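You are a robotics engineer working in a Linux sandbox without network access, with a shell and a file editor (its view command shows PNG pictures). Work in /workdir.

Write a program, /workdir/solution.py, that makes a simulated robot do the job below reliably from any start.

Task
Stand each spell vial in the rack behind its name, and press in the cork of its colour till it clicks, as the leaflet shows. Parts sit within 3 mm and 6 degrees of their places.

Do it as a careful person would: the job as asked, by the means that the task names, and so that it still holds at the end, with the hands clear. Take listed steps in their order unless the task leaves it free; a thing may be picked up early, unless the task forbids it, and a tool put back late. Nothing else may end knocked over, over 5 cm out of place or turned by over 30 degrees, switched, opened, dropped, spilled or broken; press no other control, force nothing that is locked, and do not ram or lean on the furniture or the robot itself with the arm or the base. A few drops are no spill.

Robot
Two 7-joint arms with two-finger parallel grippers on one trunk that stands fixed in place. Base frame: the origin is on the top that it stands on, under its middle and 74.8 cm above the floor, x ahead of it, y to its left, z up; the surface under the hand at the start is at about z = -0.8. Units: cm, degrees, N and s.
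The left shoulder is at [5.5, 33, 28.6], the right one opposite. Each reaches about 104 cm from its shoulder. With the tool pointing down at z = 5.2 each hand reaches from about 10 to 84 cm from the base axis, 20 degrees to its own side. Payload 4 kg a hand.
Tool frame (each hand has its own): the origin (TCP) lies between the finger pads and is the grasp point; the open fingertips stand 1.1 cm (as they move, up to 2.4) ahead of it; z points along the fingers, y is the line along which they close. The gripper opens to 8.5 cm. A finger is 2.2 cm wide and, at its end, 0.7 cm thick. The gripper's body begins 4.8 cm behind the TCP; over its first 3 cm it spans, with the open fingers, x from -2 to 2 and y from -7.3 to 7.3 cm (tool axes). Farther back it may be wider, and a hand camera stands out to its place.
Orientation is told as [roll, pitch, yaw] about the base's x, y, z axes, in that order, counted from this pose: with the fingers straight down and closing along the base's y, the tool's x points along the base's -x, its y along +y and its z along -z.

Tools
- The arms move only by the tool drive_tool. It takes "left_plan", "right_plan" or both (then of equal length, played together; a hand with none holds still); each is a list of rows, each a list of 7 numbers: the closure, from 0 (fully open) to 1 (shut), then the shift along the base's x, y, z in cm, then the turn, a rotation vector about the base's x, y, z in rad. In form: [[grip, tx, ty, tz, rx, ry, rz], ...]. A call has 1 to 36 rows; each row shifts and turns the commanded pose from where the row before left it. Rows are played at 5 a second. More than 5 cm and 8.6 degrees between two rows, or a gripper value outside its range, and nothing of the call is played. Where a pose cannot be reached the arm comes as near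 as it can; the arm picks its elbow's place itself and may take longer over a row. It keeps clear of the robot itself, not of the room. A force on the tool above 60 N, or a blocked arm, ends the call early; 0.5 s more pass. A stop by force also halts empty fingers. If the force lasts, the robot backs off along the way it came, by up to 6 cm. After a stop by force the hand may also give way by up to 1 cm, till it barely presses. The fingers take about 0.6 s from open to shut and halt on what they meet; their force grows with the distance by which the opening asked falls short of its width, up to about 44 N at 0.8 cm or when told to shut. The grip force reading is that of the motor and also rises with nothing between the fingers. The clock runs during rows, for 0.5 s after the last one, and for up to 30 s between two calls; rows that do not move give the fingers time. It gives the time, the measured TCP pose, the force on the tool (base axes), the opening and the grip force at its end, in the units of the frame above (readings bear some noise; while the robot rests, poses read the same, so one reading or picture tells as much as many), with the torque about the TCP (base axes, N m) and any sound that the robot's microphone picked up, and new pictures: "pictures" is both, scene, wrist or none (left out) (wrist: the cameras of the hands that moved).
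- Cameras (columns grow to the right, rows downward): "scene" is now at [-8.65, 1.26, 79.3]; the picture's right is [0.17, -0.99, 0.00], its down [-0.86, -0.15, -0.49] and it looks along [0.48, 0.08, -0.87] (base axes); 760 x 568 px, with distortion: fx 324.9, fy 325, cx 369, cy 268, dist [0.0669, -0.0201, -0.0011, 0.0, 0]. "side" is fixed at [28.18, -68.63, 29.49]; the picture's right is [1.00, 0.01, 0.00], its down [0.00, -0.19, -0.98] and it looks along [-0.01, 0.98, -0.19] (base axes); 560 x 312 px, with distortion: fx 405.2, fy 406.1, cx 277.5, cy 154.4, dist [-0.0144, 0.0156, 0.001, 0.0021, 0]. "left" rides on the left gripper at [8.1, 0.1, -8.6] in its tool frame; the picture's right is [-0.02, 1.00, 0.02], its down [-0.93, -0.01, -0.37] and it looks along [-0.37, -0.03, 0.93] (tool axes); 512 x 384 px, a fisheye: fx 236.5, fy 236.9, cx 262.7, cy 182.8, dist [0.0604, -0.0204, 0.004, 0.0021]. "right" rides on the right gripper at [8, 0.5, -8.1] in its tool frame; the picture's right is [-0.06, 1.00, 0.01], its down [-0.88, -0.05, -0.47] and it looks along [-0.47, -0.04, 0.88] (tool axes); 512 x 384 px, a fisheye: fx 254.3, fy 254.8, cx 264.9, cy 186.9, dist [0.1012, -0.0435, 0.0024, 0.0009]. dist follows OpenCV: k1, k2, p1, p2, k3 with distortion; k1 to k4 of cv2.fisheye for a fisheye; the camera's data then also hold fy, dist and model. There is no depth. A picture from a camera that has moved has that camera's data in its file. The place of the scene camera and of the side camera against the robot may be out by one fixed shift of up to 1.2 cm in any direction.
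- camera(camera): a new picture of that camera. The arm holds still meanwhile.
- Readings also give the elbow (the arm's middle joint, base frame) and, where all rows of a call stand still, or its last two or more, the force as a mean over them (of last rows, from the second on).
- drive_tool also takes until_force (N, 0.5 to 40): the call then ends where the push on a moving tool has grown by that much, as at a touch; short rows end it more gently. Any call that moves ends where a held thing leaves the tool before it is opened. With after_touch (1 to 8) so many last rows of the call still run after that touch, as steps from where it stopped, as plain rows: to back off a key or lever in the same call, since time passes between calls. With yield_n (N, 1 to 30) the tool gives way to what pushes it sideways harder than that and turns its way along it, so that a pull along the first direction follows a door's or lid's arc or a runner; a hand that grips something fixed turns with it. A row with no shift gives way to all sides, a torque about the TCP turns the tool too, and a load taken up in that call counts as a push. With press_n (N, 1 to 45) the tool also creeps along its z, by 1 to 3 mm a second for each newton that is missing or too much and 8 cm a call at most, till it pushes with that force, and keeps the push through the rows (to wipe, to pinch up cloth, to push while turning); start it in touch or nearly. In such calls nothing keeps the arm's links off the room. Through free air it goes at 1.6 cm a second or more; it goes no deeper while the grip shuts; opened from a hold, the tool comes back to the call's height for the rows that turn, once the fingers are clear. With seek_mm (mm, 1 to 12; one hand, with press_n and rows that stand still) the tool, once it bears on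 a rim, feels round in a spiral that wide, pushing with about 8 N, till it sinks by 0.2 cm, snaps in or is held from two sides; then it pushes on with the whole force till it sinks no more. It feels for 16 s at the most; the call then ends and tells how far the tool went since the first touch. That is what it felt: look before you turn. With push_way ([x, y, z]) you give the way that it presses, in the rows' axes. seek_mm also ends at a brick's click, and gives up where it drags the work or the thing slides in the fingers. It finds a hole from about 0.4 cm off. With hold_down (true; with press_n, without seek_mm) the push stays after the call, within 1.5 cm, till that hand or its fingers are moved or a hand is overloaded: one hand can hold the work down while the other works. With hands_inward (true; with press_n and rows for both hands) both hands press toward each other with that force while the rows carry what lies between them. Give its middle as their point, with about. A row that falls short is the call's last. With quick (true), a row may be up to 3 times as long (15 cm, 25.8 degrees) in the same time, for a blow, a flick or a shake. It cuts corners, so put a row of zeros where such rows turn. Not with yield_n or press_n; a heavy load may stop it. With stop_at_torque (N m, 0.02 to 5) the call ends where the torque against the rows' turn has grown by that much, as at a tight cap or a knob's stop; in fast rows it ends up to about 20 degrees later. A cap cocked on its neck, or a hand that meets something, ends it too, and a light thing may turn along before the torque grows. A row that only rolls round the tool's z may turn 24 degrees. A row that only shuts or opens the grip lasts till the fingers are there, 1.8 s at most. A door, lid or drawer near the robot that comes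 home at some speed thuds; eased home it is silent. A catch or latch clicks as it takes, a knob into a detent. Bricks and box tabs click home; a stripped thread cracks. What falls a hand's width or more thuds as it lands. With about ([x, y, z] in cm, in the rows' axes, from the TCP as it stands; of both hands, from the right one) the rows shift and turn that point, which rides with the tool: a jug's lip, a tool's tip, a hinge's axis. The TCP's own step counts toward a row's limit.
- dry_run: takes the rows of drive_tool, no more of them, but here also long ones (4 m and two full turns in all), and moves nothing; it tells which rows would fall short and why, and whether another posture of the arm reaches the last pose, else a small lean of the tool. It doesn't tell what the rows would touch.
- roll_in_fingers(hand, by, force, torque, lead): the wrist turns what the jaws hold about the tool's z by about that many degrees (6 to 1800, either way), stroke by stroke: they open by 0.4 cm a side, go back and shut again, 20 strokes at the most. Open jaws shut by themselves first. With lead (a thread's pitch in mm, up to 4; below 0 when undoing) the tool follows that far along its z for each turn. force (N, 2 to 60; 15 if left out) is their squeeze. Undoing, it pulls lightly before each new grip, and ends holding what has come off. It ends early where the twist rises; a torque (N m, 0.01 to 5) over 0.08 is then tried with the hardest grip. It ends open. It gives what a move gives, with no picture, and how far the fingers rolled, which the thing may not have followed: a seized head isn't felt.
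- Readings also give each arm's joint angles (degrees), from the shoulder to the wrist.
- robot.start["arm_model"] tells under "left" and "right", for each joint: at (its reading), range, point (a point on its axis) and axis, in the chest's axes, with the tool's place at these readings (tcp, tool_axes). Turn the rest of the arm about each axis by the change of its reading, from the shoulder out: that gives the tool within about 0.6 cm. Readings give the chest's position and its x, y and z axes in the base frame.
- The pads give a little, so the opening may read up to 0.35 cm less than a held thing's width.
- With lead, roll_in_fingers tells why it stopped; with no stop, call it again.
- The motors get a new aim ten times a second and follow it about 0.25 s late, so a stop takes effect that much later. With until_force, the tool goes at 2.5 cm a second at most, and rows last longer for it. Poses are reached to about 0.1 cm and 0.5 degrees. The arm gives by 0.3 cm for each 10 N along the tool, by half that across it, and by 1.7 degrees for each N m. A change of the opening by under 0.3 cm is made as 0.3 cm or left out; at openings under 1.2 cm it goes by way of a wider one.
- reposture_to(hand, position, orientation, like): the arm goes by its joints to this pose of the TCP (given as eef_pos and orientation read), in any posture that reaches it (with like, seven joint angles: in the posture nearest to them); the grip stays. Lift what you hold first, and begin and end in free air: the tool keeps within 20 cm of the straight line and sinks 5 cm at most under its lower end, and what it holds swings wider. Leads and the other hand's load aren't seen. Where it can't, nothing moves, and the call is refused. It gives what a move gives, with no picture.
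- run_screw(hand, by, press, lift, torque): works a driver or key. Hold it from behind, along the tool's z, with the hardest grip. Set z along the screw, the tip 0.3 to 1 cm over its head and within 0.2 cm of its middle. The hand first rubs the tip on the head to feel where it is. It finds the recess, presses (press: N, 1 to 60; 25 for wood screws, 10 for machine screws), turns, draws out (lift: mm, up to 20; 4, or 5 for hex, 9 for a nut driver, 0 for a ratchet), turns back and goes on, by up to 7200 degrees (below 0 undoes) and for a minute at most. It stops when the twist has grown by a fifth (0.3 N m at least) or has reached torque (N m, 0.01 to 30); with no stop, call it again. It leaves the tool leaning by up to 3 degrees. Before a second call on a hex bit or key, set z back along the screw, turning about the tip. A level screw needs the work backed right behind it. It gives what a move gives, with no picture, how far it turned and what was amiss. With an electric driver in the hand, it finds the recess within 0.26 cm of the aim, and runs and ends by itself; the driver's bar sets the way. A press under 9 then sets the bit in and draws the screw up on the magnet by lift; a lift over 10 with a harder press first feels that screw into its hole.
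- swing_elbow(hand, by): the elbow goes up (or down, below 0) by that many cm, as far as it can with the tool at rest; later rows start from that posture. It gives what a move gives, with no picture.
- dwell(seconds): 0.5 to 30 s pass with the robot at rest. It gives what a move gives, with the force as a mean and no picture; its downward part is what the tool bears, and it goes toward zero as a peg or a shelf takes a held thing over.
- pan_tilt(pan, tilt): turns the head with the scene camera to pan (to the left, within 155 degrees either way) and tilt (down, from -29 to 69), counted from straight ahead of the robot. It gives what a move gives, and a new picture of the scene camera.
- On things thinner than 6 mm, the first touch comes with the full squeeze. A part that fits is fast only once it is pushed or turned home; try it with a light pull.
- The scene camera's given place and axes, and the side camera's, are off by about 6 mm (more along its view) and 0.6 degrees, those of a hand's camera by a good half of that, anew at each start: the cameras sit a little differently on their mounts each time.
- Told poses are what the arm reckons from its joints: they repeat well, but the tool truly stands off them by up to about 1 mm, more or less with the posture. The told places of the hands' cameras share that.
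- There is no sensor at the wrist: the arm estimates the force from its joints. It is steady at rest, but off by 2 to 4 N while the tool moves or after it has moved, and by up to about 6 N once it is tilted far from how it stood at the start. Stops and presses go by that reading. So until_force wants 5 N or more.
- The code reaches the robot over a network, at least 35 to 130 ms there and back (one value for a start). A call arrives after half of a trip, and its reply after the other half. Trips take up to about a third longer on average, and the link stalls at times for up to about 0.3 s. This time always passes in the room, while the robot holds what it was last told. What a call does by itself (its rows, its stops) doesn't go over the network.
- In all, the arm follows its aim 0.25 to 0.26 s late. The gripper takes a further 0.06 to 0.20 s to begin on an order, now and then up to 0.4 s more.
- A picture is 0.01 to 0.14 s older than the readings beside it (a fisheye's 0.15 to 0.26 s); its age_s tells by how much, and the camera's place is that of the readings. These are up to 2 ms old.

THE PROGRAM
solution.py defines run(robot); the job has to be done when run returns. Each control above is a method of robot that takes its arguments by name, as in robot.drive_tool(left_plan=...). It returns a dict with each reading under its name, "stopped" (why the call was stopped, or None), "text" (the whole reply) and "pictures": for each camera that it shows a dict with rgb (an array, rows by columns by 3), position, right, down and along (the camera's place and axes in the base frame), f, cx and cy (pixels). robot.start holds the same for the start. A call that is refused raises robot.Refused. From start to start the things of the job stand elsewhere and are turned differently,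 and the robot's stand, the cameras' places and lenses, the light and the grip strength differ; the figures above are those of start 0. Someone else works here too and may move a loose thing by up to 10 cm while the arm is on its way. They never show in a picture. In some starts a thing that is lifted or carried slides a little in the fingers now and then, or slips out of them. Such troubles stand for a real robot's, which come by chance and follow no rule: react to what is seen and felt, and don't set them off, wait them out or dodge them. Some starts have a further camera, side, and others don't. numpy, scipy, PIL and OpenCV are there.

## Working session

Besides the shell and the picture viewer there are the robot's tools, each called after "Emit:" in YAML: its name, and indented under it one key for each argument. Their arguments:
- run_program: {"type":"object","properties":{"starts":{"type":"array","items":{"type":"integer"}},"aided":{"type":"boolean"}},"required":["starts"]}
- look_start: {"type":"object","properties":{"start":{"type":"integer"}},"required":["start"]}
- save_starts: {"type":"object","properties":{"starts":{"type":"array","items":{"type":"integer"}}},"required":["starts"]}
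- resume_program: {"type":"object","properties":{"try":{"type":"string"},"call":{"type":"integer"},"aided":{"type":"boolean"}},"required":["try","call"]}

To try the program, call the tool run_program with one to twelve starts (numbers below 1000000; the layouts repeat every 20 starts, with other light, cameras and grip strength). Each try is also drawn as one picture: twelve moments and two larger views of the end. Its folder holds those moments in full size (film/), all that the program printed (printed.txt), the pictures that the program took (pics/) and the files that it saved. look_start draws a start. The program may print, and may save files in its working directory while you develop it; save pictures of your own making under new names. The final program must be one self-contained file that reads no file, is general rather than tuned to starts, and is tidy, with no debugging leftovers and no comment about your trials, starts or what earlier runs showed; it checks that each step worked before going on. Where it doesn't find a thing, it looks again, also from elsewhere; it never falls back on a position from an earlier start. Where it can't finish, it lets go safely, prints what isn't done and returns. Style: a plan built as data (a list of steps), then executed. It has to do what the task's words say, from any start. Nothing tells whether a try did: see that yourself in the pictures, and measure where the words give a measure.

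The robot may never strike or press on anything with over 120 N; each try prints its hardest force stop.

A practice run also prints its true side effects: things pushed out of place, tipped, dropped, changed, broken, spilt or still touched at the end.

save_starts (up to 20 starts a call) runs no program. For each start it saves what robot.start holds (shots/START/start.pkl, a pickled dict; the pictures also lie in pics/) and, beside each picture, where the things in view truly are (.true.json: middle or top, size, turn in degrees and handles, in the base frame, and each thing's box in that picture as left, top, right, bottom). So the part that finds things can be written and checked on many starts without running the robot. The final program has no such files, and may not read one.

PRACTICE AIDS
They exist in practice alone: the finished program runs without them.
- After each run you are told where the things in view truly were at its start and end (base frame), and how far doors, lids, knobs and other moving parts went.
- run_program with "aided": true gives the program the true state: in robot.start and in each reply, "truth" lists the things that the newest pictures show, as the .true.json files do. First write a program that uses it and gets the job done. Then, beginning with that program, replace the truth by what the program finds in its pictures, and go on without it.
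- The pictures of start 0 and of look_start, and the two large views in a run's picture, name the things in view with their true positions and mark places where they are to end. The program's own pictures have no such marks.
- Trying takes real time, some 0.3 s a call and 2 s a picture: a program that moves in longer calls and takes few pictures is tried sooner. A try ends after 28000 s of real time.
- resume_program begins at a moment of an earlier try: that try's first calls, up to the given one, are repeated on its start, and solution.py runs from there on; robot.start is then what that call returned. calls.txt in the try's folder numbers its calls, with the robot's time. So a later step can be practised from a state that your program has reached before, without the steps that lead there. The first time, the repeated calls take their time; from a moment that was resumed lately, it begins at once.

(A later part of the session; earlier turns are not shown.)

```bash
cd /workdir && cat src/10_head.py src/20_camera.py
```

```text
"""Stand six spell vials in their rack and press in their corks. Units: cm, degrees, N."""
import copy
import functools
import itertools
from collections import defaultdict, namedtuple
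from contextlib import suppress
from dataclasses import dataclass, field, replace

import cv2
import numpy as np
from scipy.optimize import least_squares, linear_sum_assignment
from scipy.spatial import Delaunay, KDTree
from scipy.spatial.transform import Rotation

# ---------------------------------------------------------------- the kit

COLOUR_OF = {"salt": "black", "ash": "white", "sage": "green",
             "rose": "red", "lavender": "purple", "marigold": "yellow"}
NAMES = list(COLOUR_OF)

Item = namedtuple("Item", "name kind")
VIALS, CORKS = ([Item(name, kind) for name in NAMES] for kind in ("vial", "cork"))

# Heights count from a part's foot. Its core is the middle of its coloured band or cap.
HEIGHT = {"vial": 7.5, "cork": 2.4}
CORE = {"vial": 5.2, "cork": 1.75}
RADIUS = {"vial": 1.25, "cork": 1.3}
SINK = {"vial": 2.6, "cork": 1.1}
# The leans from upright at which a part can rest, each with the height of its core.
RESTS = {"vial": {0: 5.2, 35: 5.0, 53: 4.1, 90: 1.25, 130: 2.45},
         "cork": {0: 1.75, 65: 1.45, 90: 1.3, 180: 0.65}}
UNPROPPED = {"vial": (0, 90), "cork": (0, 65, 90, 180)}     # those that need nothing to lean on

# The rack's frame lies in the middle of its top: u along the holes, v from the names to the holes.
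RACK_HALF, RACK_HEIGHT = (16.0, 4.25), 3.6
HOLE_U, HOLE_V, HOLE_RADIUS = np.arange(-12.5, 13, 5), 1.6, 1.3
LABEL_HALF, NAME_V, PATCH_V = 2.2, (-3.7, -2.1), (-2.0, -0.9)
LEAFLET_HALF, LEAFLET_SLOPE, LEAFLET_LEAN, LEAFLET_DEPTH = 21.0, 29.7, 28.0, 19.0


class Trouble(Exception):
    """A step did not go as planned."""


class DeadEnd(Trouble):
    """Trying the step again at once would not help."""


def title(item):
    return f"the {item.name if item.kind == 'vial' else COLOUR_OF[item.name]} {item.kind}"


# ---------------------------------------------------------------- geometry

UP, LEVEL = np.eye(3)[2], np.eye(3)[:2]


def wrap(angle):
    return (angle + 180.0) % 360.0 - 180.0


def heading(yaw):
    return np.array([np.cos(np.radians(yaw)), np.sin(np.radians(yaw)), 0.0])


def bearing(vector):
    return float(np.degrees(np.arctan2(vector[1], vector[0])))


def unit(vectors):
    return vectors / (np.linalg.norm(vectors, axis=-1, keepdims=True) + 1e-12)


def angle_between(a, b):
    return float(np.degrees(np.arccos(np.clip(unit(a) @ unit(b), -1, 1))))


def apart(a, b):
    """Distance as seen from above."""
    return np.linalg.norm(a[..., :2] - b[..., :2], axis=-1)


def spread(reach, step):
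    """Even steps from about -reach to reach."""
    return step * np.arange(-round(reach / step), round(reach / step) + 1)


def spheres_at(centres, radius):
    """Rows of x, y, z and radius."""
    centres = np.reshape(centres, (-1, 3))
    return np.c_[centres, np.full(len(centres), radius)]


def by_cost(options):
    """Options (cost, ...) that are possible, the cheapest first."""
    return sorted((option for option in options if option[0] < np.inf), key=lambda option: option[0])


@dataclass
class Frame:
    """A level frame: u points along its yaw, v to the left of that."""
    origin: np.ndarray
    yaw: float

    def at(self, u, v, w=0.0):
        u, v, w = (np.asarray(a, float)[..., None] for a in (u, v, w))
        return self.origin + u * heading(self.yaw) + v * heading(self.yaw + 90) + w * UP

    def local(self, points):
        offset = points - self.origin
        return offset @ heading(self.yaw), offset @ heading(self.yaw + 90)


@dataclass
class Part:
    """Where a vial or a cork is: its core, and its axis from foot to top."""
    kind: str
    core: np.ndarray
    axis: np.ndarray = field(default_factory=UP.copy)

    def at(self, height):
        return self.core + (np.asarray(height, float)[..., None] - CORE[self.kind]) * self.axis

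    @property
    def lean(self):
        """The nearest of the leans at which it can rest."""
        return min(RESTS[self.kind], key=lambda lean: abs(lean - angle_between(self.axis, UP)))

    @property
    def lies(self):
        return 0 < self.lean < 180

    @property
    def ground(self):
        """The height of what it would rest on."""
        return self.core[2] - RESTS[self.kind][self.lean]

    def spheres(self):
        """A row of spheres along the axis, and small ones round the rim."""
        height, radius = HEIGHT[self.kind], RADIUS[self.kind]
        across = np.linalg.svd(self.axis[None])[2][1:]
        ring = np.array([heading(yaw)[:2] for yaw in range(0, 360, 45)]) @ across
        return np.vstack([spheres_at(self.at(np.linspace(0.6, height - radius, int(height))), radius + 0.05),
                          spheres_at(self.at(height - 0.35) + (radius - 0.3) * ring, 0.4)])


@dataclass
class Pose:
    """A pose of the TCP: tilted about the line along which the fingers close, then turned."""
    pos: np.ndarray
    yaw: float
    tilt: float = 0.0
    roll: float = 0.0

    @property
    def turn(self):
        return Rotation.from_euler("xyz", [self.roll, self.tilt, self.yaw], degrees=True)

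    @property
    def axes(self):
        """The tool's x, y and z as columns."""
        angles = np.radians([self.roll, self.tilt, self.yaw])
        (cr, cp, cy), (sr, sp, sy) = np.cos(angles), np.sin(angles)
        return np.array([[-cy * cp, cy * sp * sr - sy * cr, -cy * sp * cr - sy * sr],
                         [-sy * cp, sy * sp * sr + cy * cr, cy * sr - sy * sp * cr],
                         [sp, cp * sr, -cp * cr]])

    @property
    def eye(self):
        """About where the hand's camera is."""
        return self.pos + self.axes @ [8.0, 0.0, -8.4]

    def shifted(self, shift):
        return replace(self, pos=self.pos + shift)

    def raised(self, height):
        return self.shifted(height * UP)

    def backed(self, distance):
        return self.shifted(-distance * self.axes[:, 2])

    def to_base(self, part):
        return Part(part.kind, self.pos + self.axes @ part.core, self.axes @ part.axis)

    def to_tool(self, part):
        return Part(part.kind, (part.core - self.pos) @ self.axes, part.axis @ self.axes)

    def bringing(self, load, place):
        """The same turn of the hand, with the core of its load at a place."""
        return self.shifted(place - self.to_base(load).core)


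# ---------------------------------------------------------------- pictures

PLAIN_STEP = 0.3        # a step in tone that is plain to see


@dataclass
class Camera:
    """How a camera differs from its data: shift and turn on its mount, and gains against its cast."""
    mount: np.ndarray = field(default_factory=lambda: np.zeros(6))
    gains: np.ndarray = field(default_factory=lambda: np.ones(3, np.float32))


class View:
    """A picture, and where points of the room show in it."""

    def __init__(self, picture, camera):
        self.camera, self.raw = camera, np.array(picture["rgb"], np.float32)
        self.grey = cv2.GaussianBlur(self.raw.mean(2), (0, 0), 0.6)
        self.told_place = np.array(picture["position"], float)
        self.told_turn = Rotation.from_matrix(
            np.transpose([picture["right"], picture["down"], picture["along"]]))
        self.focal = np.array([picture["f"], picture["fy"]])
        self.centre = np.array([picture["cx"], picture["cy"]])
        self.dist, self.fisheye = np.array(picture["dist"]), picture["model"] == "fisheye"
        lit = cv2.convexHull(cv2.findNonZero(np.uint8(cv2.blur(self.grey, (5, 5)) > 30)))
        self.clear = cv2.erode(cv2.fillConvexPoly(0 * self.grey, lit, 1), np.ones((9, 9)))
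        self.remount()

    def remount(self):
        shift, turn = np.split(self.camera.mount, 2)
        self.place = self.told_place + self.told_turn.apply(shift)
        self.axes = (self.told_turn * Rotation.from_rotvec(turn, degrees=True)).as_matrix()

    def project(self, points):
        x, y, z = np.moveaxis((points - self.place) @ self.axes, -1, 0)
        k = self.dist
        if self.fisheye:
            radius = np.hypot(x, y) + 1e-9
            angle = np.minimum(np.arctan2(radius, z), 1.45)
            gain = angle * np.polyval([*k[::-1], 1], angle ** 2) / radius
            return np.stack([x * gain, y * gain], -1) * self.focal + self.centre
        z = np.maximum(z, 0.6 * np.hypot(x, y))
        x, y = x / z, y / z
        square = x * x + y * y
        gain = np.polyval([k[4], k[1], k[0], 1], square) + 2 * (k[2] * y + k[3] * x)
        bent = np.stack([x * gain + k[3] * square, y * gain + k[2] * square], -1)
        return bent * self.focal + self.centre

    def scale(self, points):
        """Pixels for each cm."""
        return self.focal[0] / np.linalg.norm(points - self.place, axis=-1)

    def hide(self, corners):
        """Mark what lies behind a convex body as not shown."""
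        cv2.fillConvexPoly(self.clear, cv2.convexHull(np.int32(self.project(corners))), 0)

    def without(self, spheres):
        """The same view, less the parts where bodies made of spheres show."""
        view, centres = copy.copy(self), spheres[:, :3]
        view.clear = self.clear.copy()
        for pixel, radius in zip(self.project(centres), 1.1 * spheres[:, 3] * self.scale(centres)):
            cv2.circle(view.clear, tuple(map(int, pixel)), int(radius) + 1, 0, -1)
        return view

    def shows(self, points):
        return read(self.clear, self.project(points))

    def colours(self, points):
        return read(self.raw, self.project(points)) * self.camera.gains

    def oddness(self):
        """How much each pixel stands out from its wider surroundings."""
        ground = np.float32(cv2.medianBlur(np.uint8(self.raw), 81))
        return cv2.GaussianBlur(contrast(self.raw, ground), (0, 0), 2.5)


def read(image, pixels):
    """An image's values at any array of pixel places; zero outside it."""
    flat = pixels.reshape(-1, 2).astype(np.float32)
    sheet = np.pad(flat, ((0, 1024 - len(flat) % 1024), (0, 0))).reshape(-1, 1024, 2)
    values = cv2.remap(image, sheet, None, cv2.INTER_LINEAR).reshape(-1, *image.shape[2:])
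    return values[:len(flat)].reshape(pixels.shape[:-1] + image.shape[2:])


def tone(colours):
    return np.log(colours + 20)


def contrast(a, b, plain_step=PLAIN_STEP):
    """How clearly two colours differ, from 0 to 1."""
    square = ((tone(a) - tone(b)) ** 2).sum(-1)
    return square / (square + plain_step ** 2)


def find_edges(view, points, tangents, reach):
    """Look within a reach of model edges for steps from dark (right) to bright (left).

    Gives which were found, and for these the pixel places and the normals.
    """
    pixels = view.project(points)
    normals = unit(view.project(points + 0.01 * tangents) - pixels)[:, ::-1] * [1, -1]
    span = np.maximum(reach * view.scale(points), 2.0)
    offsets = np.linspace(-1, 1, 41)[:, None] * (span[:, None] * normals)[:, None]
    places = pixels[:, None] + offsets
    bright, dark = (read(view.grey, places + side * normals[:, None]) for side in (1, -1))
    steps = bright - dark
    best, rows = steps.argmax(1), np.arange(len(points))
    strong = steps[rows, best] > 6 + 0.1 * dark[rows, best]
    found = strong & (best > 0) & (best < 40) & (read(view.clear, places).min(1) > 0.99)
    close = np.linalg.norm(offsets - offsets[rows, best, None], axis=2) < 1.5
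    weights = np.maximum(steps - 0.7 * steps[rows, best, None], 0) * close + 1e-9
    peaks = (places * weights[..., None]).sum(1) / weights.sum(1)[:, None]
    return found, peaks[found], normals[found]


# ---------------------------------------------------------------- the rack and the leaflet


def rack_edges():
    """The edges on the rack's top as rows of u, v and the way along them, the brighter side left."""
    edges = []
    for u in HOLE_U:
        for cos, sin, _ in map(heading, range(0, 360, 20)):
            edges.append((u + HOLE_RADIUS * cos, HOLE_V + HOLE_RADIUS * sin, sin, -cos))
        for along in u + np.linspace(-1.7, 1.7, 5):
            edges += [(along, NAME_V[0], 1, 0), (along, PATCH_V[1], -1, 0)]
        for v in np.linspace(NAME_V[0] + 0.3, NAME_V[1] - 0.25, 4):
            edges += [(u + LABEL_HALF, v, 0, 1), (u - LABEL_HALF, v, 0, -1)]
    return np.array(edges)


def rack_sketch(u, v):
    """How bright the rack and the table round it are, seen from above."""
    off = np.abs(u[..., None] - HOLE_U).min(-1)
    sketch = np.where((np.abs(u) < RACK_HALF[0]) & (np.abs(v) < RACK_HALF[1]), 0.3, 0.55)
    sketch[np.hypot(off, v - HOLE_V) < HOLE_RADIUS] = 0.1
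    sketch[(off < LABEL_HALF) & (NAME_V[0] < v) & (v < PATCH_V[1])] = 0.5
    sketch[(off < LABEL_HALF) & (NAME_V[0] < v) & (v < NAME_V[1])] = 0.85
    return cv2.GaussianBlur(np.float32(sketch), (0, 0), 0.7)


def spot_rack(view, near, reach, turns, cell=0.25):
    """The best match (score, frame) of the rack's sketch within a reach of a frame."""
    def grid(margin):
        return np.meshgrid(spread(17 + margin, cell), spread(4 + margin, cell))

    def crisp(image):
        """Brings out what repeats from hole to hole."""
        return image - 0.7 * cv2.blur(image, (round(5 / cell), 1))

    sketch, area, best = crisp(rack_sketch(*grid(0))), grid(reach), (0.0, near)
    grey = (view.grey - np.median(view.grey)) * view.clear
    for turn in turns:
        frame = Frame(near.origin, near.yaw + turn)
        from_above = crisp(read(grey, view.project(frame.at(*area))))
        from_above[:, ::2] += 3     # keeps the correlation defined where the picture is blank
        scores = cv2.matchTemplate(from_above, sketch, cv2.TM_CCOEFF_NORMED)
        _, score, _, corner = cv2.minMaxLoc(scores)
        if score > best[0]:
            best = score, Frame(frame.at(*(cell * np.array(corner) - reach)), frame.yaw)
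    return best


def fit_rack(views, rack, reaches, cameras=()):
    """Fit the rack's edges; with cameras, also its height and how they sit on their mounts.

    Gives the rack's frame and, for each view, the count of edges that agree.
    """
    def unpack(values):
        for camera, mount in zip(cameras, values[5:].reshape(-1, 6)):
            camera.mount = mount.copy()
        for view in views:
            view.remount()
        return Frame(rack.origin + values[:3] * [1, 1, bool(cameras)], rack.yaw + values[3])

    def misses(values):
        points, bleed = unpack(values).at(*edges[:2]), values[4]
        return [((view.project(points[found]) - pixels) * normals).sum(1) - bleed
                for view, (found, pixels, normals) in zip(views, seen)]

    edges, values = rack_edges().T, np.concatenate([np.zeros(5)] + [c.mount for c in cameras])
    for reach in reaches:
        frame = unpack(values)
        seen = [find_edges(view, frame.at(*edges[:2]), frame.at(*edges[2:]) - frame.origin, reach)
                for view in views]
        values = least_squares(lambda guess: np.concatenate(misses(guess) + [0.3 * guess]), values,
                               loss="cauchy", f_scale=2.5 * reach, max_nfev=30).x
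    return unpack(values), [int((np.abs(miss) < 0.8).sum()) for miss in misses(values)]


def rack_spheres(rack):
    top = rack.at(*np.meshgrid(np.linspace(-15.5, 15.5, 32), np.linspace(-3.75, 3.75, 7)), -0.55)
    sides = rack.at(*np.meshgrid(np.linspace(-14.5, 14.5, 20), [-2.7, 0, 2.7]), -2.2)
    return np.vstack([spheres_at(top, 0.7), spheres_at(sides, 1.6)])


def leaflet_points(leaflet, across, along):
    """Points on the leaflet's face, whose frame lies in the middle of its lower edge."""
    lean = np.radians(LEAFLET_LEAN)
    return leaflet.at(across, along * np.sin(lean), along * np.cos(lean))


def leaflet_spheres(leaflet):
    grid = np.meshgrid(np.linspace(-LEAFLET_HALF, LEAFLET_HALF, 22), np.linspace(0, LEAFLET_SLOPE, 15))
    return spheres_at(leaflet_points(leaflet, *grid), 1.2)


def spot_leaflet(views, near, reach, turns, cell):
    """The best match (score, frame) of the leaflet's white border within a reach of a frame."""
    def border(inset):
        across, along = np.linspace(-19, 19, 14), np.linspace(2, LEAFLET_SLOPE - 2, 10)
        return np.transpose([*itertools.product(across, (inset, LEAFLET_SLOPE - inset)),
                             *itertools.product((inset - LEAFLET_HALF, LEAFLET_HALF - inset), along)])

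    origins = near.at(*np.meshgrid(spread(reach, cell), spread(reach, cell))).reshape(-1, 1, 3)
    best = 0.0, near
    for turn in turns:
        frames, scores = Frame(origins, near.yaw + turn), 0
        inside, outside = (leaflet_points(frames, *border(inset)) for inset in (0.5, -0.6))
        for view in views:
            step = view.colours(inside).min(-1) - view.colours(outside).min(-1)
            votes = np.tanh(step / 50) * view.shows(inside) * view.shows(outside)
            scores = scores + votes.mean(1) / len(views)
        if scores.max() > best[0]:
            best = scores.max(), Frame(origins[scores.argmax(), 0], frames.yaw)
    return best
```

```bash
cd /workdir && cat src/30_parts.py src/40_motion.py
```

```text
# ---------------------------------------------------------------- vials and corks in pictures

# Each stuff's colours with the rack as grey: flanks show all but the last, tops all but the first.
SHADES = {
    "black": [(20, 17, 14), (36, 32, 28), (76, 71, 67), (112, 107, 104)],
    "white": [(120, 110, 94), (160, 150, 133), (236, 230, 216), (252, 252, 252)],
    "green": [(12, 36, 12), (34, 80, 35), (84, 172, 94), (122, 217, 131)],
    "red": [(80, 20, 18), (125, 30, 36), (138, 38, 18), (200, 58, 34), (205, 50, 66), (242, 102, 100)],
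    "purple": [(46, 24, 45), (74, 37, 80), (150, 80, 190), (196, 120, 240)],
    "yellow": [(90, 63, 11), (165, 128, 28), (226, 194, 48), (244, 238, 125), (250, 252, 215)],
    "salt": [(38, 35, 34), (50, 46, 43), (88, 81, 74), (108, 102, 95)],
    "ash": [(84, 74, 62), (165, 161, 148), (190, 188, 177), (235, 235, 226)],
    "sage": [(56, 60, 36), (66, 70, 45), (112, 118, 85), (150, 161, 114)],
    "rose": [(82, 52, 45), (108, 62, 58), (150, 72, 77), (215, 100, 112)],
    "lavender": [(68, 57, 64), (84, 71, 86), (112, 96, 126), (165, 145, 192)],
    "marigold": [(96, 64, 40), (140, 94, 48), (184, 128, 52), (255, 210, 104)],
    "ring": [(45, 42, 38), (85, 76, 66), (135, 118, 98), (180, 165, 145)],
    "paper": [(120, 100, 74), (190, 168, 130), (252, 248, 225), (255, 255, 255)],
    "plug": [(90, 58, 34), (180, 125, 75), (245, 205, 150), (255, 235, 190)],
}
FAIR_SCORE = {"vial": 0.62, "cork": 0.76}   # what a part in plain sight scores before scaling
FEWEST_EDGES = 17       # a picture that shows fewer of a part's edges has less say
CAMOUFLAGE = 0.6        # how much fainter an edge may be where the ground has the surface's colour


@functools.cache
def likeness_table(surface, name):
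    """How much each colour (in steps of 4) looks like a surface of a named part, from 0 to 1."""
    stuff = {"band": COLOUR_OF[name], "cap": COLOUR_OF[name], "powder": name}.get(surface.split()[0], surface)
    ramps = [np.array(SHADES[stuff][1:] if surface.endswith("top") else SHADES[stuff][:-1])]
    if neighbour := {"ring": name, "cap brim": "paper"}.get(surface):     # thin ones get tinted
        ramps += [0.7 * ramps[0] + 0.3 * np.array(shade) for shade in SHADES[neighbour][:3]]
    levels = np.arange(2, 256, 4, dtype=np.float32)
    tones, least = tone(np.stack(np.meshgrid(levels, levels, levels, indexing="ij"), -1)), np.inf
    for ramp in ramps:
        for shade in tone(np.linspace(ramp[:-1], ramp[1:], 5).reshape(-1, 3)):
            off, leeway = tones - np.float32(shade), 0.045 + 0.2 * shade.std()
            least = np.minimum(least, off.var(-1) / leeway ** 2 + off.mean(-1) ** 2 / 0.25 ** 2)
    return np.float32(np.exp(-least / 2))


def likeness(colours, surface, name):
    steps = np.minimum(colours, 255).astype(np.uint8) // 4
    return likeness_table(surface, name)[tuple(np.moveaxis(steps, -1, 0))]


@functools.cache
def outline(kind):
    """A part's edges as seen from any side, grouped by the surface that they bound.

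    Each row holds height, radius, the place round the axis (0 faces the eye, 1 is the flank,
    2 the back), the way into the surface (up, outward), the surface's depth, and how much the
    edge counts: always, when seen from above, and when seen from the side.
    """
    def arc(height, radius, places, way, depth, counts):
        return [(height, radius, place, *way, depth, *counts) for place in places]

    def flanks(heights, radius, counts):
        return [row for h in heights for row in arc(h, radius, (-1, 1), (0, -1), 0.5, counts)]

    front, back, side = np.linspace(-0.7, 0.7, 5), np.linspace(1.1, 2.9, 9), (-0.6, 0, 2.5)
    if kind == "vial":
        edges = {"ring": arc(5.57, 1.24, back, (-1, -1), 0.1, (0, 3, 0)),
                 "powder top": arc(5.55, 0.93, np.linspace(0, 3.5, 8), (0, -1), 0.5, (-0.5, 2, 0)),
                 "powder": flanks((0.8, 1.5, 2.1), 0.92, (-0.8, 0, 2)),
                 "band": arc(5.55, 1.24, front, (-1, 0), 0.35, side)
                 + arc(4.8, 1.24, front[::2], (1, 0), 0.35, side) + flanks([5.2], 1.24, side),
                 "paper": arc(2.9, 1.24, front, (1, 0), 0.4, side) + flanks((3.2, 4.4), 1.24, side)}
    else:
        near, plug_side = back - 2, (-0.5, -1.5, 1.5)
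        edges = {"cap top": arc(2.15, 1.25, back, (-1, -1), 0.5, (-0.3, 4, 0))
                 + arc(2.2, 1.22, front, (1, -1), 0.5, (0, 1.2, 0)),
                 "cap": arc(2.33, 1.1, front, (-1, 0), 0.5, (-9, 0, 10))
                 + arc(1.1, 1.27, near, (1, -1), 0.5, (1, 5, 0)) + flanks([1.7], 1.3, side),
                 "cap brim": arc(2.15, 1.25, near, (-1, -1), 0.3, (-0.3, -4, 0))
                 + arc(1.1, 1.27, (1.1, 1.35, 2.65, 2.9), (1, -1), 0.2, (-1.5, -4, 0)),
                 "plug": arc(0, 0.8, back[::2], (1, -1), 0.5, (0, -5, 0))
                 + arc(0, 0.8, front[::2], (1, 0), 0.5, (-4, 0, 5)) + flanks((0.3, 0.7), 0.87, plug_side)
                 + arc(1.1, 0.9, front[::2], (-1, -1), 0.4, (0, -3, 0))}
    return {surface: np.array(rows) for surface, rows in edges.items()}


def probes(eye, feet, axes, edges, step):
    """For each pose and edge: points just inside, deeper in and just outside, and the edge's weight."""
    height, radius, place, up, outward, depth, always, above, aside = edges.T[..., None]
    axes = axes[:, None]
    centres = feet[:, None] + height * axes
    sight = unit(eye - centres)
    steep = (sight * axes).sum(-1, keepdims=True)
    flat, toward = np.sqrt(1.000001 - steep ** 2), unit(sight - steep * axes)
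    off_axis = flat * np.linalg.norm(eye - centres, axis=-1, keepdims=True)
    angle = place * np.pi / 2
    angle = angle - np.arcsin(np.minimum(radius / off_axis, 0.8)) * np.sin(angle)
    radial = np.cos(angle) * toward + np.sin(angle) * np.cross(axes, toward)
    points, inward = centres + radius * radial, unit(up * axes + outward * radial)
    stretch = step / np.sqrt(np.maximum(1 - (inward * sight).sum(-1, keepdims=True) ** 2, 0.06))
    depths = np.array([np.minimum(stretch, depth), np.minimum(2 * stretch, 1.3 * depth), -stretch])
    return points + depths * inward, np.clip(always + above * steep + aside * flat, 0, 1)[..., 0]


def pooled(verdicts):
    """The mean of several pictures' (scores, say); a score that is barely backed counts less."""
    return sum(score * say for score, say in verdicts) / np.hypot(sum(say for _, say in verdicts), 4.0)


def rate(views, kind, names, cores, axes, step=0.25):
    """How well pictures bear out poses of a part, for each name and pose: about 1 for a true one."""
    verdicts = []
    for view in views:
        total, seen, whole = 0, 1e-6, 0
        probe_step = max(step, 1.3 / view.scale(cores).max())
        for surface, edges in outline(kind).items():
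            points, weights = probes(view.place, cores - CORE[kind] * axes, axes, edges, probe_step)
            colours, shown = view.colours(points), weights * view.shows(points[0])
            inside, deeper, outside = np.stack([likeness(colours, surface, name) for name in names], 1)
            plain_step = PLAIN_STEP * (1 - CAMOUFLAGE * outside)
            votes = contrast(colours[0], colours[2], plain_step) * np.maximum(inside, deeper)
            total = total + np.sqrt(shown.sum(-1) * (shown * votes).sum(-1))
            seen, whole = seen + shown.sum(-1), whole + weights.sum(-1)
        share = seen / np.maximum(whole, FEWEST_EDGES)
        verdicts.append(((total / seen) ** 2, view.scale(cores) * np.clip(2 * share - 1, 0, 1)))
    return pooled(verdicts) / FAIR_SCORE[kind]


def ratings(views, part):
    return dict(zip(NAMES, rate(views, part.kind, NAMES, part.core[None], part.axis[None])[:, 0]))


def beliefs(views, part):
    """A part's ratings, with 0 for the names that another one clearly beats."""
    scores = ratings(views, part)
    return {name: score * (score > 0.8 * max(scores.values())) for name, score in scores.items()}


def all_pairs(cores, axes):
    return np.repeat(cores, len(axes), 0), np.tile(axes, (len(cores), 1))


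def refine(views, part, name, reach, ways=LEVEL):
    """Shift a part along some ways to where it fits best; one that lies is also turned."""
    for step in (0.3, 0.1, 0.03):
        shifts = np.array(list(itertools.product(spread(reach, step), repeat=len(ways)))) @ ways
        turns = np.outer(spread(50 * step * part.lies, 25 * step), UP)
        axes = Rotation.from_rotvec(turns, degrees=True).apply(part.axis)
        cores, axes = all_pairs(part.core + shifts, axes)
        scores = rate(views, part.kind, [name], cores, axes, step)[0]
        weights = np.maximum(scores - 0.93 * scores.max(), 0) + 1e-9
        weights *= np.linalg.norm(cores - cores[scores.argmax()], axis=1) < 3.5 * step
        part, reach = Part(part.kind, weights @ cores / weights.sum(), unit(weights @ axes)), 1.4 * step
    return part


def sightings(views, kind, names, spots, lean):
    """Parts that may rest on some of the spots, with a given lean, as the pictures show them."""
    cores = spots + RESTS[kind][lean] * UP
    promise = []
    for view in views:
        colours = view.colours(cores)
        like = np.max([likeness(colours, s, n) for s in outline(kind) for n in names], axis=0)
        promise.append((read(view.oddness, view.project(cores)) * (0.3 + like),
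                        view.scale(cores) * view.shows(cores)))
    (cos, sin, _), (yaws, most) = heading(lean), (range(0, 360, 15), 700) if 0 < lean < 180 else ([0], 3000)
    cores, axes = all_pairs(cores[np.argsort(-pooled(promise))[:most]],
                            [cos * UP + sin * heading(yaw) for yaw in yaws])
    scores, found = rate(views, kind, names, cores, axes, 0.3), []
    while scores.max(initial=0) > 0.3 and len(found) < 2 * len(names) + 2:
        name, best = np.unravel_index(scores.argmax(), scores.shape)
        found.append(refine(views, Part(kind, cores[best], axes[best]), names[name], 0.3))
        scores[:, apart(cores, cores[best]) < 2] = 0
    return found


# ---------------------------------------------------------------- the arms

FULL_GAP, PICK_GAP, RELEASE_GAP = 8.55, 4.6, 3.8
TOUCH_FORCE = 7

# Bends of shoulder, elbow and wrist.
READY_BENDS = (15.0, 85.0, 80.0)    # tool down, higher than the leaflet
TUCKED_BENDS = (0.0, 85.0, 108.0)   # drawn in toward the shoulder
PARKED_BENDS = (0.0, 12.0, 110.0)   # above all that the other arm sweeps
PARKED_INWARD = 40.0

# Shares of the way and of the turn: the hand turns all along, midway, first or last.
TURN_TIMINGS = [[(0, 0), *corners, (1, 1)] for corners in ([], [(0.5, 0), (0.5, 1)], [(0, 1)], [(1, 0)])]
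BULGES = (0, 4, -4, 9, -9)
WIDE_BERTH, NARROW_BERTH = 2.2, 0.7


def tip_length(gap):
    """How far the fingertips stand ahead of the TCP at an opening."""
    return np.sqrt(5.7 ** 2 - (gap / 2 - 0.6) ** 2) - 3.3


def hand_boxes(gap):
    """The hand's outline as rounded boxes (middle, half size, rounding) in the tool frame."""
    tip, pad = tip_length(gap), gap / 2
    finger = [(-1.1, 1.1, pad, pad + 0.9, tip - 1.2, tip, 0),
              (-1.1, 1.1, pad, pad + 1.5, tip - 3.8, tip - 1.2, 0),
              (-1.8, 1.8, pad, pad + 3.3, tip - 5.4, tip - 3.5, 0),
              (-2.0, 2.0, 0, min(pad + 4.3, 7.3), -5.0, tip - 5.4, 0),
              (-2.0, 2.0, 0, max(pad + 3.1, 6.8), -9.0, -5.0, 0)]
    boxes = np.array(finger + [(a, b, -d, -c, e, f, r) for a, b, c, d, e, f, r in finger] + [
        (0, 0, 0, 0, -22, -11, 3.9), (0, 0, 0, 0, -32, -25, 5.2),
        (-5.8, -3, -1.9, 1.9, -11.7, -7.3, 0), (3.5, 10.5, -2.2, 2.2, -12.2, -7.2, 0),
        (3.5, 8.2, -4.7, 4.7, -16, -13.3, 0)])
    low, high = boxes[:, 0:6:2], boxes[:, 1:6:2]
    return (low + high) / 2, (high - low) / 2, boxes[:, 6]


@dataclass
class Room:
    """What a hand must keep off: spheres (x, y, z, radius) and the table's top."""
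    spheres: np.ndarray
    table: float

    def clearance(self, pose, gap, load=None):
        """The least distance from the hand, and from a part that it holds, up to 4 cm."""
        middle, half, rounding = hand_boxes(gap)
        axes = pose.axes
        lowest = pose.pos[2] + middle @ axes[2] - half @ np.abs(axes[2]) - rounding - self.table
        least = min(4.0, 4 * lowest[[0, 1, 5, 6]].min(), np.delete(lowest, [0, 1, 5, 6]).min())
        local, radius = (self.spheres[:, :3] - pose.pos) @ axes, self.spheres[:, 3]
        near = (np.hypot(local[:, 0], local[:, 1]) - radius < 15) & (local[:, 2] - radius < 12)
        if near.any():
            local, radius = local[near, None], radius[near, None]
            outside = np.maximum(np.abs(local - middle) - half, 0)
            least = min(least, (np.linalg.norm(outside, axis=2) - rounding - radius).min())
            if load is not None:
                held = load.spheres()
                reach = np.linalg.norm(local - held[:, :3], axis=2) - held[:, 3] - radius
                least = min(least, reach.min())
        return least

    def hides(self, target, eye):
        """Whether something stands in the line of sight."""
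        sight, offsets = target - eye, self.spheres[:, :3] - eye
        share = np.clip(offsets @ sight / (sight @ sight), 0, 0.9)
        misses = np.linalg.norm(offsets - share[:, None] * sight, axis=1)
        return bool((misses < self.spheres[:, 3] + 0.3 + 0.7 * share).any())


def blend(a, b, share, turn_share=None):
    turn_share = share if turn_share is None else turn_share
    return Pose(a.pos + share * (b.pos - a.pos), a.yaw + turn_share * (b.yaw - a.yaw),
                a.tilt + turn_share * (b.tilt - a.tilt), a.roll + turn_share * (b.roll - a.roll))


def closure(gap):
    return float(np.clip(1 - gap / FULL_GAP, 0, 1))


def row_between(a, b, gap):
    return [closure(gap), *map(float, b.pos - a.pos),
            *map(float, (b.turn * a.turn.inv()).as_rotvec())]


def rows_along(path, gap, stride, swing=8.0):
    """Rows of drive_tool that lead through the poses of a path."""
    rows = []
    for a, b in zip(path, path[1:]):
        b = replace(b, yaw=a.yaw + wrap(b.yaw - a.yaw))
        turn = np.degrees((b.turn * a.turn.inv()).magnitude())
        count = int(max(np.linalg.norm(b.pos - a.pos) / stride, turn / swing)) + 1
        steps = [blend(a, b, k / count) for k in range(count + 1)]
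        rows += [row_between(p, q, gap) for p, q in zip(steps, steps[1:])]
    return rows


def first_rows(rows, most_turn=np.inf, most_sweep=np.inf):
    """As many rows as one call takes, within a turn (rad) and a way that the wrist may sweep."""
    shifts, turns = np.linalg.norm(np.array(rows[:36])[:, 1:].reshape(-1, 2, 3), axis=2).cumsum(0).T
    return rows[:max(1, np.count_nonzero((turns < most_turn) & (shifts + 25 * turns < most_sweep)))]


class Link:
    """The robot, its newest readings and the count of clicks that it has heard."""

    def __init__(self, robot):
        self.robot, self.readings, self.clicks = robot, dict(robot.start), 0

    def call(self, control, **arguments):
        try:
            reply = getattr(self.robot, control)(**arguments)
        except self.robot.Refused as refusal:
            raise Trouble(f"{control} was refused: {refusal}") from None
        self.readings.update(reply)
        self.clicks += any(line.startswith("heard") and ("snap" in line or "click" in line)
                           for line in reply["text"].splitlines())
        return reply


class Arm:
    """One arm: what it reaches with its elbow up, and how it gets there."""

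    def __init__(self, link, hand):
        self.link, self.hand, self.camera = link, hand, Camera()
        self.side = 1 if hand == "left" else -1
        self.model = link.readings["arm_model"][hand]
        self.chest = np.array(link.readings["chest position"])
        points = np.vstack([self.model["point"], self.model["tcp"]]) + self.chest
        self.shoulder = np.append(points[0, :2], points[1, 2])
        self.upper, self.fore, self.wrist = np.linalg.norm(np.diff(points[1::2], axis=0), axis=1)
        self.gap = FULL_GAP         # the opening asked for
        self.load = None            # the part in the fingers, in the tool frame
        self.parked = False

    def reading(self, name):
        return self.link.readings[f"{self.hand}_{name}"]

    @property
    def pose(self):
        roll, tilt, yaw = self.reading("orientation")
        return Pose(np.array(self.reading("eef_pos"), float), yaw, tilt, roll)

    @property
    def grips(self):
        return 2.1 < self.reading("finger_gap") < 3.5

    # -- reach

    def wrist_offset(self, pose):
        return pose.backed(self.wrist).pos - self.shoulder

    def twist(self, pose):
        """The last joint's turn from its stop, 0 to 360 degrees."""
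        return (pose.yaw - bearing(self.wrist_offset(pose))) % 360

    def reach_limits(self, height):
        """How near and how far out the wrist may be at a height above the shoulder."""
        def leg(length, rise):
            return np.sqrt(max(length ** 2 - rise ** 2, 0))

        return max(20, leg(28.2, height), leg(self.fore, self.upper - height) - 3), leg(72, height)

    def strain(self, *poses):
        """How awkward the worst of some poses is for the arm: 0 if easy, infinite if out of reach."""
        worst = 0.0
        for pose in poses:
            offset = self.wrist_offset(pose)
            span, out = np.linalg.norm(offset), np.hypot(offset[0], offset[1])
            near, far = self.reach_limits(offset[2])
            if not near < out < far:
                return np.inf
            rise = np.arctan2(offset[2], out) + np.arccos(
                (self.upper ** 2 + span ** 2 - self.fore ** 2) / (2 * self.upper * span))
            elbow = self.upper * (np.cos(rise) * heading(bearing(offset)) + np.sin(rise) * UP)
            bend, slack = angle_between(offset - elbow, pose.axes[:, 2]), abs(wrap(self.twist(pose)))
            if not 12 < bend < 110 or slack < 12:
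                return np.inf
            worst = max(worst, max(33 - span, span - 68, 0) / 4 + max(22 - bend, bend - 100, 0) / 12
                        + max(35 - slack, 0) / 20)
        return worst

    def in_reach(self, pose):
        """The pose, moved in or out if it lies too far from the shoulder or too near it."""
        offset = self.wrist_offset(pose)
        (near, far), out = self.reach_limits(offset[2]), np.hypot(offset[0], offset[1])
        return pose.shifted((np.clip(out, near + 0.8, far - 0.8) - out) * heading(bearing(offset)))

    def crossing(self, a, b, timing, bulge, step):
        """Poses from one to another in steps of about a length, on a way that bulges to one side."""
        sideways = bulge * heading(bearing(b.pos - a.pos) + 90)
        lengths = apart(a.pos, b.pos) + abs(bulge), max(abs(b.yaw - a.yaw), abs(b.tilt - a.tilt)) / 2.2
        yield self.in_reach(a)
        for c, d in zip(np.array(timing), timing[1:]):
            for share, turn_share in np.linspace(c, d, int(max((d - c) * lengths) / step) + 2)[1:]:
                detour = min(1, 5 * share, 5 - 5 * share) * sideways
                yield self.in_reach(blend(a, b, share, turn_share).shifted(detour))

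    def route(self, start, goal, room, gap, load=None, margins=(WIDE_BERTH, NARROW_BERTH)):
        """The lowest clear path, up, across and down, to a goal; None if there is none.

        A narrow way is taken in shorter steps, and so more slowly.
        """
        swept = wrap(bearing(self.wrist_offset(goal)) - bearing(self.wrist_offset(start)))
        goal = replace(goal, yaw=start.yaw + swept + self.twist(goal) - self.twist(start))
        clearance = functools.partial(room.clearance, gap=2 * RADIUS[load.kind] if load else gap, load=load)
        ends, levels = [clearance(start), clearance(goal)], []
        for lift in (0, 1.5, 3, 5, 7, 10, 14, 19, 25):
            pair = [p.raised(max(start.pos[2], goal.pos[2]) + lift - p.pos[2]) for p in (start, goal)]
            if min(map(clearance, pair)) < min(0.3, *ends) - 0.2:
                break
            levels.append(pair)
        for margin, bulge, (a, b), timing in itertools.product(margins, BULGES, levels, TURN_TIMINGS):
            path = []
            for pose in self.crossing(a, b, timing, bulge, 1.55 * margin):
                near_ends = [end - 0.5 + apart(pose.pos, p.pos) / 3 for end, p in zip(ends, (start, goal))]
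                if self.strain(pose) == np.inf or clearance(pose) < min(margin, *near_ends):
                    break
                path.append(pose)
            else:
                return path + [goal]
        return None

    def can_follow(self, path):
        """Ask the robot whether the arm gets along a path."""
        path = [self.pose] + path
        keep = np.unique(np.linspace(0, len(path) - 1, 36).round().astype(int))
        rows = first_rows([row_between(path[i], path[j], self.gap) for i, j in zip(keep, keep[1:])], 12)
        return "fall short" not in self.link.call("dry_run", **{f"{self.hand}_plan": rows})["text"]

    # -- moves

    def still(self, count):
        return [[closure(self.gap)] + [0.0] * 6 for _ in range(count)]

    def play(self, rows, pictures="none", **options):
        """Play rows till they end or are stopped.

        The elbow drifts on the way, so they go in stages: the nearer it is to a wall, the shorter.
        """
        while True:
            outward = (self.reading("elbow") - self.shoulder) @ heading(75 * self.side)
            stage = first_rows(rows, most_sweep=np.clip(10 - outward, 9, 35))
            plan, rows = {f"{self.hand}_plan": stage}, rows[len(stage):]
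            reply = self.link.call("drive_tool", **plan, pictures="none" if rows else pictures, **options)
            if reply["stopped"] or not rows:
                return reply
            self.raise_elbow()

    def raise_elbow(self):
        """Swing the elbow back up if it has sunk to one side."""
        outer_side = heading(bearing(self.wrist_offset(self.pose)) + 90 * self.side)
        if not -12 < (self.reading("elbow") - self.shoulder) @ outer_side < 5:
            with suppress(Trouble):
                self.link.call("swing_elbow", hand=self.hand, by=30)

    def nudge(self, shifts):
        return self.play([[closure(self.gap), *map(float, shift), 0.0, 0.0, 0.0] for shift in shifts])

    def drive(self, path, stride=3.6, rest=0, **options):
        return self.play(rows_along([self.pose] + path, self.gap, stride) + self.still(rest), **options)

    def follow(self, path, **options):
        """Move through poses, and make sure that the hand arrived."""
        reply = self.drive(path, **options)
        if reply["stopped"]:
            raise Trouble(f"the {self.hand} arm was {reply['stopped']}")
        miss = self.pose.turn * path[-1].turn.inv()
        if np.linalg.norm(self.pose.pos - path[-1].pos) > 0.8 or np.degrees(miss.magnitude()) > 3:
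            raise Trouble(f"the {self.hand} arm fell short of its goal")
        return reply

    def look_from(self, path, **options):
        """Follow a path and take a picture, once the hand is at rest at its end."""
        reply = self.follow(path, rest=3, pictures="wrist", **options)
        view, pose = View(reply["pictures"][self.hand], self.camera), self.pose
        corners = np.array(list(itertools.product((-1, 1), repeat=3)))
        middles, halves, _ = hand_boxes(self.reading("finger_gap"))
        for middle, half in zip(middles, halves):
            if middle[2] > -5:
                view.hide(pose.pos + (middle + corners * half) @ pose.axes.T)
        return view

    def way_to(self, goal, room):
        path = self.route(self.pose, goal, room, self.gap, self.load)
        if path is None:
            raise Trouble(f"the {self.hand} arm has no clear way to its goal")
        return path

    def touch(self, path):
        """Go slowly along a path till something is touched; tells whether it was."""
        return bool(self.drive(path, stride=0.3, until_force=TOUCH_FORCE)["stopped"])

    def set_gap(self, gap):
        self.gap = gap
        self.play(self.still(2))

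    def fold(self, azimuth, bends):
        """Go by the joints to an elbow-up posture in the upright plane of an azimuth."""
        joints = [float(-self.side * azimuth), bends[0], 0.0, bends[1], 0.0, bends[2], 130.0]
        place = np.array(self.model["tcp"])
        axes = Rotation.from_matrix(np.transpose(self.model["tool_axes"]) * [-1, 1, -1])
        for k in reversed(range(7)):
            point, axis = np.array(self.model["point"][k]), unit(np.array(self.model["axis"][k]))
            turn = Rotation.from_rotvec(axis * (joints[k] - self.model["at"][k]), degrees=True)
            place, axes = point + turn.apply(place - point), turn * axes
        reply = self.link.call("reposture_to", hand=self.hand, position=(place + self.chest).tolist(),
                               orientation=axes.as_euler("xyz", degrees=True).tolist(), like=joints)
        if reply["stopped"]:
            raise Trouble(f"the {self.hand} arm was {reply['stopped']}")
        self.parked = bends == PARKED_BENDS

    def park(self):
        """Rise clear of the work and fold up."""
        if self.parked:
            return
        if self.pose.pos[2] < 28:
            offset = self.wrist_offset(self.pose)
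            inward = min(58 - np.hypot(offset[0], offset[1]), 0) * heading(bearing(offset))
            self.drive([self.in_reach(self.pose.raised(30 - self.pose.pos[2]).shifted(inward))])
        for bends in (TUCKED_BENDS, PARKED_BENDS):
            self.fold(-self.side * PARKED_INWARD, bends)

    def get_ready(self, place):
        """Unfold toward a place, if parked."""
        if self.parked:
            self.fold(-self.side * PARKED_INWARD, TUCKED_BENDS)
            self.fold(bearing(place - self.shoulder), READY_BENDS)
        self.raise_elbow()


def body_spheres(arms):
    """The columns of both arms and the head's mast, with the margin that the robot keeps."""
    columns = [(*arm.shoulder[:2], z, 5.8 if z < 20 else 7.5) for arm in arms for z in range(0, 60, 3)]
    foot = [(0, 0, 0, 6.5), (0, 0, 3, 6.3)] + [(x, y, 9, 1.9) for x in (0, 2, 4, 6) for y in (-1.3, 1.3)]
    mast = [(-0.25 * (z - 10), 0, z, 3.5) for z in range(10, 60, 3)]
    return np.array(columns + foot + mast, float)
```

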